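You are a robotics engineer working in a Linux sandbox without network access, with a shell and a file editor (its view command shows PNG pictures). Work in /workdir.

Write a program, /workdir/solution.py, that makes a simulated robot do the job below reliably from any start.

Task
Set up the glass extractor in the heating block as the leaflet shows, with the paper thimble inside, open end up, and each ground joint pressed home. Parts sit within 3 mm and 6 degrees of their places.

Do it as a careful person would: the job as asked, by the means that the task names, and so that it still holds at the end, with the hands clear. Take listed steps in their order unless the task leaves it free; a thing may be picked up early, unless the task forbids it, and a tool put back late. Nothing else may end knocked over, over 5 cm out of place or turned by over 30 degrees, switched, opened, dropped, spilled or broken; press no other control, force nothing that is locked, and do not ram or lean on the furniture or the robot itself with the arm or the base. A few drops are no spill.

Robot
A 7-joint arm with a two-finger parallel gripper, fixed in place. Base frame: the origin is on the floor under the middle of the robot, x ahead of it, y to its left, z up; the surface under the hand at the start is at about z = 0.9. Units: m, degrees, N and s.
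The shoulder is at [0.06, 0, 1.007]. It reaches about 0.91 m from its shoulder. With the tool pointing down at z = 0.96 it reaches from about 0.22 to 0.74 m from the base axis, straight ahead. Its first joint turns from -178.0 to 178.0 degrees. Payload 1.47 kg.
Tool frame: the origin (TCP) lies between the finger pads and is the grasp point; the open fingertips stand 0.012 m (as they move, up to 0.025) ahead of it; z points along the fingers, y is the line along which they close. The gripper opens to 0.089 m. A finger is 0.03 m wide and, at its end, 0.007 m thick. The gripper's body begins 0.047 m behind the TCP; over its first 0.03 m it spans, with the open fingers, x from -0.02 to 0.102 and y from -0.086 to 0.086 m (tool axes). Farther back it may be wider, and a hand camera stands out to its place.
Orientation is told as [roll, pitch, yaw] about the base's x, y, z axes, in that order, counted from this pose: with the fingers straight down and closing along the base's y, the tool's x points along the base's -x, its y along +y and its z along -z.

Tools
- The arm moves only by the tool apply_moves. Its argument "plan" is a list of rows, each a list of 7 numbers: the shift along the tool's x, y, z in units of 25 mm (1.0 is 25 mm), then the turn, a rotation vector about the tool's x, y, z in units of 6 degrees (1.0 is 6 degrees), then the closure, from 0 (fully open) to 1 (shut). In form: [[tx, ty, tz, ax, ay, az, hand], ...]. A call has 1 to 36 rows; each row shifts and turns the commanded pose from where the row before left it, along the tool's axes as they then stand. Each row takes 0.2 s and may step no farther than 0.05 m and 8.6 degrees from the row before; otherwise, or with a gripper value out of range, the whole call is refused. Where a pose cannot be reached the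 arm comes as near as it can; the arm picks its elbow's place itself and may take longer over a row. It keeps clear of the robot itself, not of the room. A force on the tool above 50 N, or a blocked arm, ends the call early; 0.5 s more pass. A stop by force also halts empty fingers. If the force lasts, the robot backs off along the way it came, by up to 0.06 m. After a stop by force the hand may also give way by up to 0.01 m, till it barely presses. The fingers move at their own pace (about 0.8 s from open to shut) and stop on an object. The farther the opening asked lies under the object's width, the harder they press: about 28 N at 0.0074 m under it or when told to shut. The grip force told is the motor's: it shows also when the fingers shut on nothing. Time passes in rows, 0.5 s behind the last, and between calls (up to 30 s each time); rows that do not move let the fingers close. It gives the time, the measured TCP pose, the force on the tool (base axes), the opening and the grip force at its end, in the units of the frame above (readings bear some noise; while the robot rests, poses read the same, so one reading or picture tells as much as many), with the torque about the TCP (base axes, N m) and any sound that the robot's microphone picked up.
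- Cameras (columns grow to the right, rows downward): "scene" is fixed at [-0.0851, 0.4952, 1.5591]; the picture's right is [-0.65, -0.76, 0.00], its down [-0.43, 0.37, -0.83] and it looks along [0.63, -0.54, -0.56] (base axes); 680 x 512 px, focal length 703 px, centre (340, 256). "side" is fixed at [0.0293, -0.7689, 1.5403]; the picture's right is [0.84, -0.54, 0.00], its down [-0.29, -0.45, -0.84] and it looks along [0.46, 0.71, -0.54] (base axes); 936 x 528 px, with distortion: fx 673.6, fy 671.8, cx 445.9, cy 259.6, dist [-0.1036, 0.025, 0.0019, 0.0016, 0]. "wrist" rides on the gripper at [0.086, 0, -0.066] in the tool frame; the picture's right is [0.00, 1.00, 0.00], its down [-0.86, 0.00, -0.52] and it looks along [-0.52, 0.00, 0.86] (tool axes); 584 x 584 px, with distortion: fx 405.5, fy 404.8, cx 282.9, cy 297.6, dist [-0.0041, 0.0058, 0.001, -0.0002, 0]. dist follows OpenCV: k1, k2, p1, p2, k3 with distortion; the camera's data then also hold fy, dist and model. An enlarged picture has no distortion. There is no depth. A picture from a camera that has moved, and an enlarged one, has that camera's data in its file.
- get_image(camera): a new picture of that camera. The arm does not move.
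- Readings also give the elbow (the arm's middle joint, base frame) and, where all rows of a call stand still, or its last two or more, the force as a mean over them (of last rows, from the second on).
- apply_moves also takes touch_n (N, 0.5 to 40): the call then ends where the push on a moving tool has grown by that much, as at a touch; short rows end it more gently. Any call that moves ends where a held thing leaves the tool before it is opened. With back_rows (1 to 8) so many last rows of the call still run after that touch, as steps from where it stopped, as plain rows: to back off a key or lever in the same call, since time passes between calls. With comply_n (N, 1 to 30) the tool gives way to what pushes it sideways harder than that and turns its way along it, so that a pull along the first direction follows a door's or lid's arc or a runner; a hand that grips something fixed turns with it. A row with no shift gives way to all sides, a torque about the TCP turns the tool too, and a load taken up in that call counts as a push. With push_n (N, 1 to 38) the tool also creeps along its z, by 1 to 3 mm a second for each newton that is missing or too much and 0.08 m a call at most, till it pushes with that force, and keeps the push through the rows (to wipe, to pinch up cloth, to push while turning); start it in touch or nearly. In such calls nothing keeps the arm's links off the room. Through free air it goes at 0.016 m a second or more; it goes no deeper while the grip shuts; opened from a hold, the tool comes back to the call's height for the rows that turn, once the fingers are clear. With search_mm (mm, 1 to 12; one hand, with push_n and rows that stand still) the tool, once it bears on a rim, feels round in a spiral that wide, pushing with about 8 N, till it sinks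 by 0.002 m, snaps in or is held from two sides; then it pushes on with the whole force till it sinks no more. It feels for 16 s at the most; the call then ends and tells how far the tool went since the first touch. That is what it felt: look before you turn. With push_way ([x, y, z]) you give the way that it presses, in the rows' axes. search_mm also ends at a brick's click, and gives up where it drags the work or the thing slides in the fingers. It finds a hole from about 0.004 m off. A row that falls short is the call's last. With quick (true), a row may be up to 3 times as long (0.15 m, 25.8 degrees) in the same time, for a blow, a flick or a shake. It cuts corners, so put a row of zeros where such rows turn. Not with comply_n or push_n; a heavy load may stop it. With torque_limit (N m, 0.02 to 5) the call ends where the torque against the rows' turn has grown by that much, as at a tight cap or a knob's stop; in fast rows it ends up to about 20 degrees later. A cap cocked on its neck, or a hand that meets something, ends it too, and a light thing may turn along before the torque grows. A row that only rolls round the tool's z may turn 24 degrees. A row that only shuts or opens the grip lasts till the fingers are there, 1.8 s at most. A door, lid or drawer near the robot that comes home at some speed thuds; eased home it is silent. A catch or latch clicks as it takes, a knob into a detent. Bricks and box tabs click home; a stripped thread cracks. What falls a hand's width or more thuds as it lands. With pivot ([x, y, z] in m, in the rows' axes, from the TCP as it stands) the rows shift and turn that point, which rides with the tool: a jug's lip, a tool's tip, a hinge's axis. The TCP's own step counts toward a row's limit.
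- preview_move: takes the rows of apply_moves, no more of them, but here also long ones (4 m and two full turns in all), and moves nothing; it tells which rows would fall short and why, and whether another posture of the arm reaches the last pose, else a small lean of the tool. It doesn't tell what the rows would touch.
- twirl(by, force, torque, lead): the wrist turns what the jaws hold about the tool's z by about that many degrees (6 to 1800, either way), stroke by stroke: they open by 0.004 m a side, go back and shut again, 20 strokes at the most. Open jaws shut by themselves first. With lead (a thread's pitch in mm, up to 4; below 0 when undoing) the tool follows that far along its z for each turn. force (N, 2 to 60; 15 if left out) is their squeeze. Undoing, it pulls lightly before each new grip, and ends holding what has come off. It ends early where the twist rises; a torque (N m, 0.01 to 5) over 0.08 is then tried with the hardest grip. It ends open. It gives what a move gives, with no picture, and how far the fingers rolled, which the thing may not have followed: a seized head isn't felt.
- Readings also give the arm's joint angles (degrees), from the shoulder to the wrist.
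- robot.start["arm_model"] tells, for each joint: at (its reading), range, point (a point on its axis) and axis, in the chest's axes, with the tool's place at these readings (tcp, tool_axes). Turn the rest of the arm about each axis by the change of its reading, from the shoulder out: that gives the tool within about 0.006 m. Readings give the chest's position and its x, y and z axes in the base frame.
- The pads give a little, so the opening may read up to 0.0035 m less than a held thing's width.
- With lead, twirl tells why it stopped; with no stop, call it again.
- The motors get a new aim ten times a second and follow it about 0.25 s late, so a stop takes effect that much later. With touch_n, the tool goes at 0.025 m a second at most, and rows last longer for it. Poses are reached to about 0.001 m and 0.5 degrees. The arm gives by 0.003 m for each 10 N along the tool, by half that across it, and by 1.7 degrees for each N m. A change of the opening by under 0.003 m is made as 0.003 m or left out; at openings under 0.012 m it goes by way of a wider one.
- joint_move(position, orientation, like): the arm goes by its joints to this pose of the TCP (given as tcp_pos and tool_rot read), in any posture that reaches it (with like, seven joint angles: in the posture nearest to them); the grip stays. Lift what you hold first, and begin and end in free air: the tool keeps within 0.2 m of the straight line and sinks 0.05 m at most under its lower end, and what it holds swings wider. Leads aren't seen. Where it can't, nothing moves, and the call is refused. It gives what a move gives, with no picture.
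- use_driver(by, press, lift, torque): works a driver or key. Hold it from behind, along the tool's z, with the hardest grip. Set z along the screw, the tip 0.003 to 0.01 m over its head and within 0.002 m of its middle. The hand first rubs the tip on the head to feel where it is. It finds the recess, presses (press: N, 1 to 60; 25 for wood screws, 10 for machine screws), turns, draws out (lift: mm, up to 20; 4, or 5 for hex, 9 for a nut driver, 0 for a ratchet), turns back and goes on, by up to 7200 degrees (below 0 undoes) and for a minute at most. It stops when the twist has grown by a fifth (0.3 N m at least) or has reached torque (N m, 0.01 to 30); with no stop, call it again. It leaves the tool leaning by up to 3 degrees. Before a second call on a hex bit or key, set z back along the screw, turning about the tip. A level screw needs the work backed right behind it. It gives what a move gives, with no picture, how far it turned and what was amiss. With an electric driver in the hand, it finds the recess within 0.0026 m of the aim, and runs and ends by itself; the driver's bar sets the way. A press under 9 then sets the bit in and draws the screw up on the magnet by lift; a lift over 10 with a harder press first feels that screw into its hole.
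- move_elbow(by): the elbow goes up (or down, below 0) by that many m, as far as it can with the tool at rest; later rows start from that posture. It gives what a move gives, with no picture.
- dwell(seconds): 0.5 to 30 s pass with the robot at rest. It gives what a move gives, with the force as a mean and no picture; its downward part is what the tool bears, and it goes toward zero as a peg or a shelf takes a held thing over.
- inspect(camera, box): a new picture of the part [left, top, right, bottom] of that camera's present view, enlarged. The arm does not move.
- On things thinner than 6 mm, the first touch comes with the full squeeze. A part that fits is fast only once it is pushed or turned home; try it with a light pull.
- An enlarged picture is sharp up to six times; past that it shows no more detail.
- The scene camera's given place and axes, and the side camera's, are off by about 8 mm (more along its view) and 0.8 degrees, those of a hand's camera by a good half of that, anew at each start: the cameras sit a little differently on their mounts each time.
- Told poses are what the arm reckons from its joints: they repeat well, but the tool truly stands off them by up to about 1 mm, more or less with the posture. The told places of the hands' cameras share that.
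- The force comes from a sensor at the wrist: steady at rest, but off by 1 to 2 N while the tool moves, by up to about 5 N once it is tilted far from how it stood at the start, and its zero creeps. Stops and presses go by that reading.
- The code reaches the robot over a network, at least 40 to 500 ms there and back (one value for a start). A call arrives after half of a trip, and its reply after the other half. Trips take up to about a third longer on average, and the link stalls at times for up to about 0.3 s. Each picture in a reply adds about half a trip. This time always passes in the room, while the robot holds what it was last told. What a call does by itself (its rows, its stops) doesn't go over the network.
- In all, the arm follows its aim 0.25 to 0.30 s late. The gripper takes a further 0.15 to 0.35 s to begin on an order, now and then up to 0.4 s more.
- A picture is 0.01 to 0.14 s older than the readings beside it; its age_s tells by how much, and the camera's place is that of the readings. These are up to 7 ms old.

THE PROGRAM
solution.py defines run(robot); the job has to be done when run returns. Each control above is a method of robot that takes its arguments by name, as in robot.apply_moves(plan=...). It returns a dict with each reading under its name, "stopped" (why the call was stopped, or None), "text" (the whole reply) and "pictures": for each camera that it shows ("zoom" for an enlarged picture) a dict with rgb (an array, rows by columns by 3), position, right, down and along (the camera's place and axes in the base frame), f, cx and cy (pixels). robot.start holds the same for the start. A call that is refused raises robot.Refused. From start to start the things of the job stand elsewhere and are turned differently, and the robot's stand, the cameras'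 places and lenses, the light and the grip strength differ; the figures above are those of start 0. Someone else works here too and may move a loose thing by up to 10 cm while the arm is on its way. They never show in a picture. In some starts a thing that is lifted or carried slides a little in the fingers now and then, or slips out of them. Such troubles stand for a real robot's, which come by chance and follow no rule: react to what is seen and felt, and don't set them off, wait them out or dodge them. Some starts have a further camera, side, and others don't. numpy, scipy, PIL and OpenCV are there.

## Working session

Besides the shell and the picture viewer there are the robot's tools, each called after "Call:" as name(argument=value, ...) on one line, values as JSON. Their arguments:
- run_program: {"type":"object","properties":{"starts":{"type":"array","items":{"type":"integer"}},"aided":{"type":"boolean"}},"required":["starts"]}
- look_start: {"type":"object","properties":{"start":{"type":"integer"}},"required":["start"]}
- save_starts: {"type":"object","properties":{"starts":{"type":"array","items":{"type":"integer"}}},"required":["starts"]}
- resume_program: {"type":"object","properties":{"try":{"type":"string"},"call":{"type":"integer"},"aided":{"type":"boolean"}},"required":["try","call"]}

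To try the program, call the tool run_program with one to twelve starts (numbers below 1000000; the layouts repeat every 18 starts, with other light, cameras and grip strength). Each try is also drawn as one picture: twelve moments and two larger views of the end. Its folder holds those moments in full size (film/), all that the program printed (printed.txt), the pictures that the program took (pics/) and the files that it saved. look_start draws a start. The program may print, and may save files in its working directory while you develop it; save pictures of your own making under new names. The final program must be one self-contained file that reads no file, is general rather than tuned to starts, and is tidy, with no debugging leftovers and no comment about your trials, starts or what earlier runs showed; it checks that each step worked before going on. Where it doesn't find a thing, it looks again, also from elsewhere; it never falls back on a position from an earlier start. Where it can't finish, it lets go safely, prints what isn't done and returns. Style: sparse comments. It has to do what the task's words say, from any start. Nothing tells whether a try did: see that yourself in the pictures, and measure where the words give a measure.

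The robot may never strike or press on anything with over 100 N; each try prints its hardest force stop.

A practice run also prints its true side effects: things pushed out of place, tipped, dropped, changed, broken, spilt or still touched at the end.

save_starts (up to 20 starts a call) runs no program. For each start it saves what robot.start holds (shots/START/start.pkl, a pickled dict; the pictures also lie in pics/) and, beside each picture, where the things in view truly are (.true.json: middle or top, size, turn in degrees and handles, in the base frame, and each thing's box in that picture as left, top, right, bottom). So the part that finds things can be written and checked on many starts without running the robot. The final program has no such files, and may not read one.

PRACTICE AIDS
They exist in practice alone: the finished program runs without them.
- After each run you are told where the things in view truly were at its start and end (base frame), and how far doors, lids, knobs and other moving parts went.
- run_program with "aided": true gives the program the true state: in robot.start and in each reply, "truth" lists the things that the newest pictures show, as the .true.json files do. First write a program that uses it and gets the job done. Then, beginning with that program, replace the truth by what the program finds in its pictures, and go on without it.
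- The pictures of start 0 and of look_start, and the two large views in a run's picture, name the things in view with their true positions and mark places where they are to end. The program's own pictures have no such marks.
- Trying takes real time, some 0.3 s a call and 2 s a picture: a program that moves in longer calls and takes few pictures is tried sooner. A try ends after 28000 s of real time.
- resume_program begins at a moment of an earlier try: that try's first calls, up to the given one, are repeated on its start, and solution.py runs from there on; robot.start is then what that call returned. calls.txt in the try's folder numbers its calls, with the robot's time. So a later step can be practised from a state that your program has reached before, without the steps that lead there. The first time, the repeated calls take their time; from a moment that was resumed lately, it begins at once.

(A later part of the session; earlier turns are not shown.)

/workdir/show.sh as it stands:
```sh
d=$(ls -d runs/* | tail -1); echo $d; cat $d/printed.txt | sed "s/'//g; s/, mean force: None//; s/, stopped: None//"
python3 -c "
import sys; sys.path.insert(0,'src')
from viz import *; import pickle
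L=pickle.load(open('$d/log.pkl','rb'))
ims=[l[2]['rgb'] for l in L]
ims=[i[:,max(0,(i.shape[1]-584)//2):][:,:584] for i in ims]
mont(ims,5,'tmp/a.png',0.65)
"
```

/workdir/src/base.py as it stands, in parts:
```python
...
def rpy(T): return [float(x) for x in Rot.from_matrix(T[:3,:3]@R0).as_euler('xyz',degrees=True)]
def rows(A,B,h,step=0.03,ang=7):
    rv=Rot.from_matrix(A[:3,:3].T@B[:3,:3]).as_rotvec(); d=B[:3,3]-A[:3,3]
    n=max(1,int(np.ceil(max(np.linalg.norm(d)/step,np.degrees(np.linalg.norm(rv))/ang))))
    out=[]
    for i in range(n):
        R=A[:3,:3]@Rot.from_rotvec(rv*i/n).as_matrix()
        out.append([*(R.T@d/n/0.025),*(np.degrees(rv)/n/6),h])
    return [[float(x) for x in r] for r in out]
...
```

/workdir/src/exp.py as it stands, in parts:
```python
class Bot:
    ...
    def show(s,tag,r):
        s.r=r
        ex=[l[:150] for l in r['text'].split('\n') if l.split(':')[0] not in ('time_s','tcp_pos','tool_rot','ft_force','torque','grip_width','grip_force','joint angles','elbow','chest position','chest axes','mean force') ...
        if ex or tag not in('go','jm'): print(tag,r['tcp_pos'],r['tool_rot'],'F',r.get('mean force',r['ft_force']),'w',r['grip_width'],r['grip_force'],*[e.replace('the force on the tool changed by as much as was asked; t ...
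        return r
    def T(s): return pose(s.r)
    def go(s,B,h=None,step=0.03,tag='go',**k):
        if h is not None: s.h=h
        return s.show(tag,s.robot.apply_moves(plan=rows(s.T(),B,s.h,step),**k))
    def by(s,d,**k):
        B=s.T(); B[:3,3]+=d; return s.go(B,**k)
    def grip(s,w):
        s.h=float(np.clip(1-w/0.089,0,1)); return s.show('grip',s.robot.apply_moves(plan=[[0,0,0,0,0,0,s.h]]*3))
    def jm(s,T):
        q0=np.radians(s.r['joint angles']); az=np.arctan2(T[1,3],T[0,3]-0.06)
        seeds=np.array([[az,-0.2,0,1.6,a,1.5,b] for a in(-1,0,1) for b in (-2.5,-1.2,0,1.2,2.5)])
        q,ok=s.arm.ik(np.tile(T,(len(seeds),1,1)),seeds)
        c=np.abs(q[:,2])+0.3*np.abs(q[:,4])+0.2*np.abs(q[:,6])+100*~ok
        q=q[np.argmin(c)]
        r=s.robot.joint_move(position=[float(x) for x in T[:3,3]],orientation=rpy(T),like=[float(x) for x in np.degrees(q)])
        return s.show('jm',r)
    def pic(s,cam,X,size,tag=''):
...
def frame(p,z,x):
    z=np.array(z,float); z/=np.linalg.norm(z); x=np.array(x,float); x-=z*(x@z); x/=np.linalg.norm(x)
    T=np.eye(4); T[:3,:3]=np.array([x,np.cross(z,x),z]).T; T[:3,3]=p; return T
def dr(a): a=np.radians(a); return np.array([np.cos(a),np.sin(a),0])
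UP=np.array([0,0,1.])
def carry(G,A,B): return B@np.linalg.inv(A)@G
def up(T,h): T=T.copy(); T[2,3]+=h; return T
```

```bash
cd /workdir; head -20 runs/009*/printed.txt | cut -c1-150; bash show.sh
```

```text
==> runs/009_start26/printed.txt <==
grip [0.4626, 0.2748, 0.9864] [0.0, -0.1, -80.0] F [-0.12, 0.18, 0.91] w 0.0307 26.9
go [0.5095, 0.129, 1.0005] [0.1, -0.1, -80.0] F [-0.1, 0.3, 0.6] w 0.0307 27.7 stopped in row 11: TOUCH's line, as far 
grip [0.5095, 0.129, 1.0005] [0.1, -0.1, -80.0] F [-0.05, 0.2, 0.44] w 0.0595 0.1
grip [0.431, -0.1393, 1.0844] [0.3, 45.0, -102.9] F [1.23, -2.77, -1.19] w 0.0623 0.1
grip [0.4313, -0.1397, 0.934] [0.2, 45.0, -102.8] F [1.28, -2.67, -1.31] w 0.0409 28.1
go [0.5449, -0.048, 1.0298] [-0.1, -45.2, -63.7] F [1.4, 2.8, 1.3] w 0.0403 27.0 stopped in row 35: TOUCH's line, as far 
grip [0.545, -0.0479, 1.0298] [-0.8, -45.2, -63.2] F [-0.09, 2.57, 0.9] w 0.0595 0.1
grip [0.5511, -0.0617, 1.0299] [0.0, 0.0, 175.0] F [0.03, 0.08, 0.75] w 0.0403 27.5
    extractor body [0.509, 0.133, 1.067] 94.0 1 [1.007, 1.128]
nominal [0.509 0.129 1.093]
go [0.5099, 0.1292, 1.0936] [0.0, -0.2, -86.1] F [0.1, -0.2, 0.6] w 0.0403 27.3 stopped in row 33: TOUCH's line, as far 
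    extractor body [0.51, 0.133, 1.038] 94.0 0 [0.978, 1.099]
push 4 [0.5098, 0.1292, 1.0935] [0.0, -0.1, -86.1] F [0.07, -0.27, 2.78] w 0.0403 27.8
push 8 [0.5099, 0.1292, 1.0934] [0.0, -0.1, -86.1] F [-0.32, -0.37, 6.21] w 0.0403 27.3
push 12 [0.5102, 0.1293, 1.0932] [0.2, -0.1, -86.1] F [-1.02, -0.63, 10.44] w 0.0403 27.3
push 16 [0.51, 0.1291, 1.0932] [0.4, -0.1, -86.1] F [-1.41, -0.66, 14.4] w 0.0403 26.7
push 20 [0.5101, 0.129, 1.0922] [0.4, -0.1, -86.1] F [-2.2, -0.84, 17.8] w 0.0403 27.4 heard: snap
push 25 [0.5103, 0.129, 1.0921] [0.5, -0.1, -86.1] F [-3.02, -0.83, 22.69] w 0.0403 27.1
    extractor body [0.51, 0.133, 1.037] 94.0 0 [0.977, 1.097]
grip [0.5108, 0.1292, 1.0922] [0.5, 0.0, -86.1] F [-0.12, 0.22, 0.55] w 0.0595 0.1

==> runs/009_start8/printed.txt <==
grip [0.4621, 0.275, 0.9866] [-0.2, 0.0, -80.0] F [0.23, -0.02, 0.22] w 0.0309 25.5
go [0.5094, 0.1293, 1.0008] [0.3, -0.1, -80.0] F [0.1, -0.1, 0.3] w 0.0309 26.4 stopped in row 11: TOUCH's line, as far 
grip [0.5094, 0.1292, 1.0008] [0.3, -0.1, -80.0] F [0.14, -0.07, 0.05] w 0.0597 0.1
grip [0.4309, -0.1396, 1.0835] [0.3, 45.1, -102.6] F [0.53, 0.37, -0.36] w 0.0624 0.1
grip [0.4322, -0.1401, 0.935] [0.0, 45.3, -103.2] F [0.34, 0.15, -0.33] w 0.0408 26.8
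go [0.5457, -0.0463, 1.0306] [0.4, -44.7, -64.4] F [0.7, -0.1, 0.6] w 0.0408 26.3 stopped in row 34: TOUCH's line, as far 
grip [0.5457, -0.0463, 1.0306] [0.4, -44.7, -64.4] F [0.54, -0.02, 0.2] w 0.0597 0.0
grip [0.5516, -0.0614, 1.0298] [0.0, 0.2, 175.0] F [0.22, 0.23, -0.07] w 0.0405 27.0
    extractor body [0.508, 0.132, 1.068] 93.0 0 [1.008, 1.128]
nominal [0.509 0.129 1.093]
Traceback (most recent call last):
  File "solution.py", line 147, in run
    b.go(up(GS,-0.005),step=0.001,touch_n=3); b.pic('scene',S[:3,3]+[0,0,0.03],0.1,'body')
    ~~~~^^^^^^^^^^^^^^^^^^^^^^^^^^^^^^^^^^^^
  File "solution.py", line 90, in go
    return s.show(tag,s.robot.apply_moves(plan=rows(s.T(),B,s.h,step),**k))
runs/009_start8
grip [0.4621, 0.275, 0.9866] [-0.2, 0.0, -80.0] F [0.23, -0.02, 0.22] w 0.0309 25.5
go [0.5094, 0.1293, 1.0008] [0.3, -0.1, -80.0] F [0.1, -0.1, 0.3] w 0.0309 26.4 stopped in row 11: TOUCHs line, as far 
grip [0.5094, 0.1292, 1.0008] [0.3, -0.1, -80.0] F [0.14, -0.07, 0.05] w 0.0597 0.1
grip [0.4309, -0.1396, 1.0835] [0.3, 45.1, -102.6] F [0.53, 0.37, -0.36] w 0.0624 0.1
grip [0.4322, -0.1401, 0.935] [0.0, 45.3, -103.2] F [0.34, 0.15, -0.33] w 0.0408 26.8
go [0.5457, -0.0463, 1.0306] [0.4, -44.7, -64.4] F [0.7, -0.1, 0.6] w 0.0408 26.3 stopped in row 34: TOUCHs line, as far 
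grip [0.5457, -0.0463, 1.0306] [0.4, -44.7, -64.4] F [0.54, -0.02, 0.2] w 0.0597 0.0
grip [0.5516, -0.0614, 1.0298] [0.0, 0.2, 175.0] F [0.22, 0.23, -0.07] w 0.0405 27.0
    extractor body [0.508, 0.132, 1.068] 93.0 0 [1.008, 1.128]
nominal [0.509 0.129 1.093]
Traceback (most recent call last):
  File "solution.py", line 147, in run
    b.go(up(GS,-0.005),step=0.001,touch_n=3); b.pic(scene,S[:3,3]+[0,0,0.03],0.1,body)
    ~~~~^^^^^^^^^^^^^^^^^^^^^^^^^^^^^^^^^^^^
  File "solution.py", line 90, in go
    return s.show(tag,s.robot.apply_moves(plan=rows(s.T(),B,s.h,step),**k))
                      ~~~~~~~~~~~~~~~~~~~^^^^^^^^^^^^^^^^^^^^^^^^^^^^^^^^^
Refused: the rows must be a list of 1 to 36 entries
```

```bash
cd /workdir
tail -3 runs/009_start26/calls.txt
cat src/base.py src/kin.py src/exp.py > solution.py; cat >> solution.py <<'E'
START=26-18
def run(robot):
    b=Bot(robot); b.r=robot.dwell(seconds=0.5); b.h=0.5
    B=np.array([0.5097,0.129,0.914])
    ax=dr(-82); c=np.array([0.6455,-0.1754,0.919])
    P=frame(c-0.0595*ax,ax,np.cross(dr(-172)*np.cos(.37)-UP*np.sin(.37),ax))
    G=frame(c-ax*(0.001)+UP*0.0130,-UP,ax)
    b.jm(frame([0.5,-0.1,1.2],-UP,ax))
    b.jm(up(G,0.12)); b.grip(0.05); b.go(up(G,0.04)); b.go(G,step=0.002,touch_n=5); b.pic('wrist',c,0.16,'cond')
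    b.grip(0.0); G=b.T(); b.by([0,0,0.12]); b.by([-0.15,0,0.1]); b.show('dwell',robot.dwell(seconds=1))
    for a in range(0,360,5):
        S=frame(B+UP*0.161,UP,dr(a)); z=carry(G,P,S)[:3,2]
        if z[:2]@dr(60)[:2]>0.995: break
    GS=carry(G,P,S); print('nominal',GS[:3,3],a)
    b.jm(up(GS,0.1)); b.go(up(GS,0.03)); b.pic('scene',S[:3,3]+[0,0,0.03],0.15,'cond');  b.pic('wrist',S[:3,3]+[0,0,0.09],0.15)
    b.go(up(GS,-0.005),step=0.0015,touch_n=3); b.pic('scene',S[:3,3]+[0,0,0.03],0.15,'cond')
    way=[float(x) for x in GS[:3,:3].T@-UP]
    for f in (8,12,16,20,25):
        b.show('push %d'%f,robot.apply_moves(plan=[[0,0,0,0,0,0,1]]*5,push_n=f,push_way=way))
    b.grip(0.06); b.by(-GS[:3,2]*0.06); b.by([0,-0.05,0.05]); b.pic('scene',S[:3,3]+[0,0,0.0],0.3,'cond')
    G=frame([0.566,-0.226,0.976],-UP,dr(100))
    b.jm(up(G,0.2)); b.go(G,h=0.4); b.grip(0); b.by([0,0,0.1]); b.show('dwell',robot.dwell(seconds=1))
    GS=frame(B+UP*(0.161+0.119-0.015+0.055),-UP,dr(100))
    b.jm(frame([0.45,-0.1,1.29],-UP,dr(100))); b.go(up(GS,0.025));b.pic('wrist',GS[:3,3]-[0,0,0.03],0.1,'tube')
    print('nominal',GS[:3,3])
    b.go(up(GS,-0.005),step=0.001,touch_n=3); b.pic('scene',GS[:3,3]-[0,0,0.03],0.15,'tube')
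    for f in (8,12,16,20,25):
        b.show('push %d'%f,robot.apply_moves(plan=[[0,0,0,0,0,0,1]]*5,push_n=f))
    b.grip(0.06); b.by([-0.08,0,0.02]); b.pic('scene',S[:3,3]+[0,0,0.03],0.35,'tube')
E
sed -i 's/step=0.03,ang=7):/step=0.03,ang=7):/; s/    out=\[\]$/    out=[]; n=min(n,36)/' solution.py src/base.py
```

```text
50 95.8 s apply_moves
51 97.1 s apply_moves
52 97.2 s inspect
```

Call:
resume_program(try="009_start26", call=52, aided=true)

```text
start 26: the program crashed; ended at 111 s after 7 calls; force stops 0; side effects: none; picture: runs/010_start26/film.png
truly, at the start (base frame, m): heating block middle [0.509, 0.129, 0.923], turned 94.0 degrees; extraction flask middle [0.462, 0.275, 0.942], turned 127.0 degrees; paper thimble middle [0.54, 0.317, 0.93], turned -2.0 degrees; extractor body middle [0.447, -0.086, 0.918], turned -13.0 degrees; coil condenser middle [0.634, -0.177, 0.915], turned -172.0 degrees; drying tube middle [0.566, -0.226, 0.948], turned -85.0 degrees; glassware holder middle [0.559, -0.146, 0.918], turned -85.0 degrees
truly, at the end (base frame, m): heating block middle [0.509, 0.129, 0.923], turned 94.0 degrees; extraction flask middle [0.51, 0.129, 0.956], turned 128.0 degrees; paper thimble middle [0.509, 0.129, 1.041], turned -10.0 degrees; extractor body middle [0.51, 0.133, 1.037], turned 94.0 degrees; coil condenser middle [0.634, -0.177, 0.915], turned -172.0 degrees; drying tube middle [0.566, -0.226, 0.948], turned -85.0 degrees; glassware holder middle [0.559, -0.146, 0.918], turned -85.0 degrees; leaflet middle [0.77, 0.202, 1.033], turned -86.0 degrees; filter flask middle [0.792, -0.551, 1.02], turned 90.0 degrees; latex tubing middle [1.0, -0.387, 1.072]
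truly, parts that move: jet pump knob turns from 0 (shut) to 180 (open) degrees: 0 at the start, 0 to 0 on the way, 0 at the end
grip [0.645, -0.1751, 1.0522] [-0.1, -0.1, 98.2] F [-0.34, 0.25, 0.54] w 0.0496 0.0
Traceback (most recent call last):
  File "solution.py", line 130, in run
    b.jm(up(G,0.12)); b.grip(0.05); b.go(up(G,0.04)); b.go(G,step=0.002,touch_n=5); b.pic('wrist',c,0.16,'cond')
                                                                                    ~~~~~^^^^^^^^^^^^^^^^^^^^^^^
  File "solution.py", line 109, in pic
    r=s.robot.inspect(camera=cam,box=[int(max(0,u-h)),int(max(0,v-h)),int(u+h),int(v+h)])
Refused: 700 is not a number from 0 to 584
```

```bash
cd /workdir; bash show.sh
```

```text
runs/010_start26
grip [0.645, -0.1751, 1.0522] [-0.1, -0.1, 98.2] F [-0.34, 0.25, 0.54] w 0.0496 0.0
Traceback (most recent call last):
  File "solution.py", line 130, in run
    b.jm(up(G,0.12)); b.grip(0.05); b.go(up(G,0.04)); b.go(G,step=0.002,touch_n=5); b.pic(wrist,c,0.16,cond)
                                                                                    ~~~~~^^^^^^^^^^^^^^^^^^^^^^^
  File "solution.py", line 109, in pic
    r=s.robot.inspect(camera=cam,box=[int(max(0,u-h)),int(max(0,v-h)),int(u+h),int(v+h)])
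Refused: 700 is not a number from 0 to 584Traceback (most recent call last):
  File "<string>", line 4, in <module>
    L=pickle.load(open('runs/010_start26/log.pkl','rb'))
                  ~~~~^^^^^^^^^^^^^^^^^^^^^^^^^^^^^^^^^
FileNotFoundError: [Errno 2] No such file or directory: 'runs/010_start26/log.pkl'
```

View /workdir/tmp/a.png

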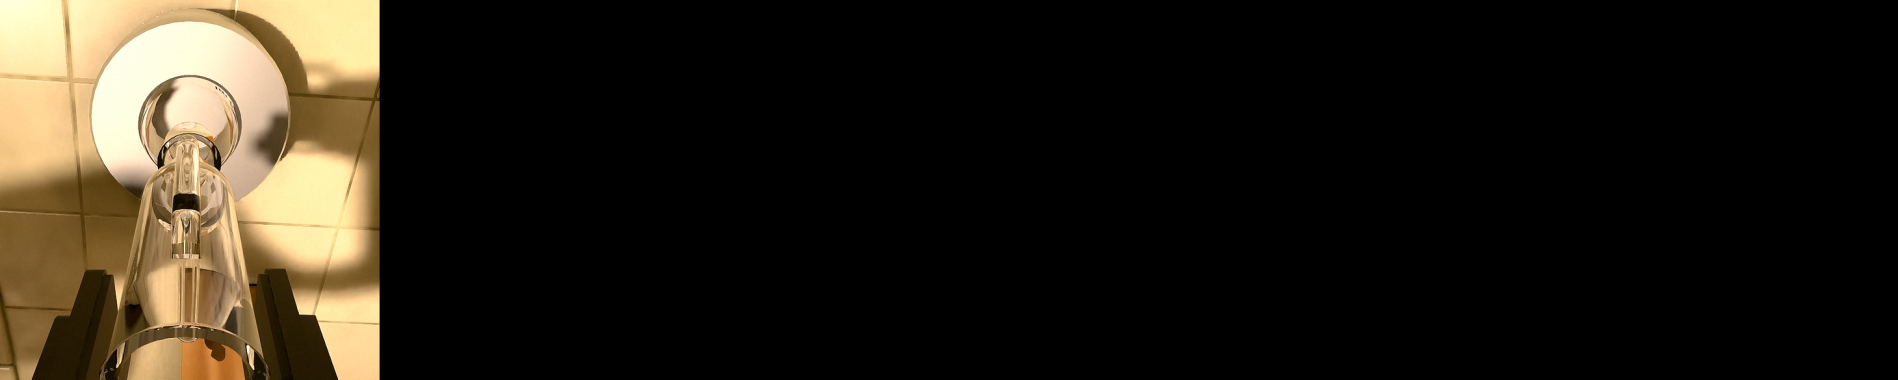

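```bash
cd /workdir; for f in solution.py src/exp.py; do sed -i 's/int(u+h),int(v+h)\])/int(min(u+h,584 if cam=="wrist" else 680)),int(min(v+h,584 if cam=="wrist" else 512))])/' $f; done
```

```text
(no output)
```

Call:
resume_program(try="009_start26", call=52, aided=true)

```text
start 26: the program crashed; ended at 154 s after 32 calls; force stops 0; side effects: sox tube is still touched; picture: runs/011_start26/film.png
truly, at the start (base frame, m): heating block middle [0.509, 0.129, 0.923], turned 94.0 degrees; extraction flask middle [0.462, 0.275, 0.942], turned 127.0 degrees; paper thimble middle [0.54, 0.317, 0.93], turned -2.0 degrees; extractor body middle [0.447, -0.086, 0.918], turned -13.0 degrees; coil condenser middle [0.634, -0.177, 0.915], turned -172.0 degrees; drying tube middle [0.566, -0.226, 0.948], turned -85.0 degrees; glassware holder middle [0.559, -0.146, 0.918], turned -85.0 degrees
truly, at the end (base frame, m): heating block middle [0.51, 0.128, 0.923], turned 94.0 degrees; extraction flask middle [0.51, 0.128, 0.956], turned 128.0 degrees; extractor body middle [0.509, 0.132, 1.037], turned 94.0 degrees; coil condenser middle [0.522, 0.126, 1.135], turned -100.0 degrees; drying tube middle [0.566, -0.226, 1.048], turned -85.0 degrees; glassware holder middle [0.559, -0.146, 0.918], turned -85.0 degrees; spring clamp middle [0.814, -0.512, 1.173], turned 90.0 degrees; filter head middle [0.785, -0.551, 1.143], turned 90.0 degrees; filter flask middle [0.792, -0.551, 1.02], turned 90.0 degrees; jet pump knob middle [0.974, -0.352, 1.184], turned to 0.0 degrees (shut 0.0, open 180.0); filter funnel middle [0.792, -0.551, 1.275], turned 90.0 degrees
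truly, parts that move: jet pump knob turns from 0 (shut) to 180 (open) degrees: 0 at the start, 0 to 0 on the way, 0 at the end
grip [0.6453, -0.1745, 1.0521] [-0.2, 0.0, 98.2] F [-0.28, 0.02, 0.37] w 0.0496 0.0
    coil condenser [0.634, -0.177, 0.915] -172.0 90 [0.886, 0.943]
grip [0.6454, -0.1749, 0.932] [0.2, 0.1, 97.9] F [-0.1, 0.18, 0.2] w 0.0375 28.1
dwell [0.4945, -0.1753, 1.1513] [0.2, 0.1, 97.9] F [-0.14, -0.09, -1.01] w 0.0375 27.3
nominal [0.50299094 0.11786495 1.13399095] 260
    coil condenser [0.521, 0.126, 1.164] -101.0 0 [1.105, 1.224]
go [0.504, 0.117, 1.1356] [-136.0, 89.9, 102.5] F [1.6, -3.2, -1.8] w 0.0375 27.7 stopped in row 22: TOUCH's line, as far 
    coil condenser [0.523, 0.126, 1.136] -100.0 0 [1.076, 1.196]
push 8 [0.5039, 0.1166, 1.1353] [158.5, 89.4, 37.1] F [0.55, -3.02, 6.18] w 0.0375 27.5
push 12 [0.5042, 0.1162, 1.1352] [157.7, 89.1, 36.4] F [0.18, -2.86, 10.31] w 0.0375 27.8
push 16 [0.504, 0.1163, 1.1341] [173.7, 89.1, 52.6] F [-0.58, -2.57, 13.83] w 0.0375 27.4 heard: snap
push 20 [0.504, 0.1161, 1.134] [175.0, 89.0, 54.0] F [-1.26, -2.51, 18.51] w 0.0375 28.1
push 25 [0.504, 0.116, 1.1339] [173.3, 88.8, 52.3] F [-1.92, -2.49, 23.06] w 0.0375 27.4
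grip [0.5049, 0.1166, 1.1343] [-172.0, 89.1, 67.1] F [2.18, -3.64, -2.12] w 0.0595 0.0
    coil condenser [0.522, 0.126, 1.135] -100.0 0 [1.075, 1.194]
grip [0.5656, -0.225, 0.9751] [0.0, -0.1, -80.0] F [-0.36, 0.15, 0.02] w 0.026 28.0
dwell [0.5657, -0.2256, 1.0747] [0.0, -0.1, -80.0] F [-0.49, 0.35, 0.04] w 0.026 27.9
Traceback (most recent call last):
  File "solution.py", line 145, in run
    b.jm(frame([0.45,-0.1,1.29],-UP,dr(100))); b.go(up(GS,0.025));b.pic('wrist',GS[:3,3]-[0,0,0.03],0.1,'tube')
    ~~~~^^^^^^^^^^^^^^^^^^^^^^^^^^^^^^^^^^^^^
  File "solution.py", line 101, in jm
    r=s.robot.joint_move(position=[float(x) for x in T[:3,3]],orientation=rpy(T),like=[float(x) for x in np.degrees(q)])
Refused: it found no way there; nothing moved
```

```bash
cd /workdir; bash show.sh 2>&1 | head -40
```

```text
runs/011_start26
grip [0.6453, -0.1745, 1.0521] [-0.2, 0.0, 98.2] F [-0.28, 0.02, 0.37] w 0.0496 0.0
    coil condenser [0.634, -0.177, 0.915] -172.0 90 [0.886, 0.943]
grip [0.6454, -0.1749, 0.932] [0.2, 0.1, 97.9] F [-0.1, 0.18, 0.2] w 0.0375 28.1
dwell [0.4945, -0.1753, 1.1513] [0.2, 0.1, 97.9] F [-0.14, -0.09, -1.01] w 0.0375 27.3
nominal [0.50299094 0.11786495 1.13399095] 260
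    coil condenser [0.521, 0.126, 1.164] -101.0 0 [1.105, 1.224]
go [0.504, 0.117, 1.1356] [-136.0, 89.9, 102.5] F [1.6, -3.2, -1.8] w 0.0375 27.7 stopped in row 22: TOUCHs line, as far 
    coil condenser [0.523, 0.126, 1.136] -100.0 0 [1.076, 1.196]
push 8 [0.5039, 0.1166, 1.1353] [158.5, 89.4, 37.1] F [0.55, -3.02, 6.18] w 0.0375 27.5
push 12 [0.5042, 0.1162, 1.1352] [157.7, 89.1, 36.4] F [0.18, -2.86, 10.31] w 0.0375 27.8
push 16 [0.504, 0.1163, 1.1341] [173.7, 89.1, 52.6] F [-0.58, -2.57, 13.83] w 0.0375 27.4 heard: snap
push 20 [0.504, 0.1161, 1.134] [175.0, 89.0, 54.0] F [-1.26, -2.51, 18.51] w 0.0375 28.1
push 25 [0.504, 0.116, 1.1339] [173.3, 88.8, 52.3] F [-1.92, -2.49, 23.06] w 0.0375 27.4
grip [0.5049, 0.1166, 1.1343] [-172.0, 89.1, 67.1] F [2.18, -3.64, -2.12] w 0.0595 0.0
    coil condenser [0.522, 0.126, 1.135] -100.0 0 [1.075, 1.194]
grip [0.5656, -0.225, 0.9751] [0.0, -0.1, -80.0] F [-0.36, 0.15, 0.02] w 0.026 28.0
dwell [0.5657, -0.2256, 1.0747] [0.0, -0.1, -80.0] F [-0.49, 0.35, 0.04] w 0.026 27.9
Traceback (most recent call last):
  File "solution.py", line 145, in run
    b.jm(frame([0.45,-0.1,1.29],-UP,dr(100))); b.go(up(GS,0.025));b.pic(wrist,GS[:3,3]-[0,0,0.03],0.1,tube)
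    ~~~~^^^^^^^^^^^^^^^^^^^^^^^^^^^^^^^^^^^^^
  File "solution.py", line 101, in jm
    r=s.robot.joint_move(position=[float(x) for x in T[:3,3]],orientation=rpy(T),like=[float(x) for x in np.degrees(q)])
Refused: it found no way there; nothing moved
```

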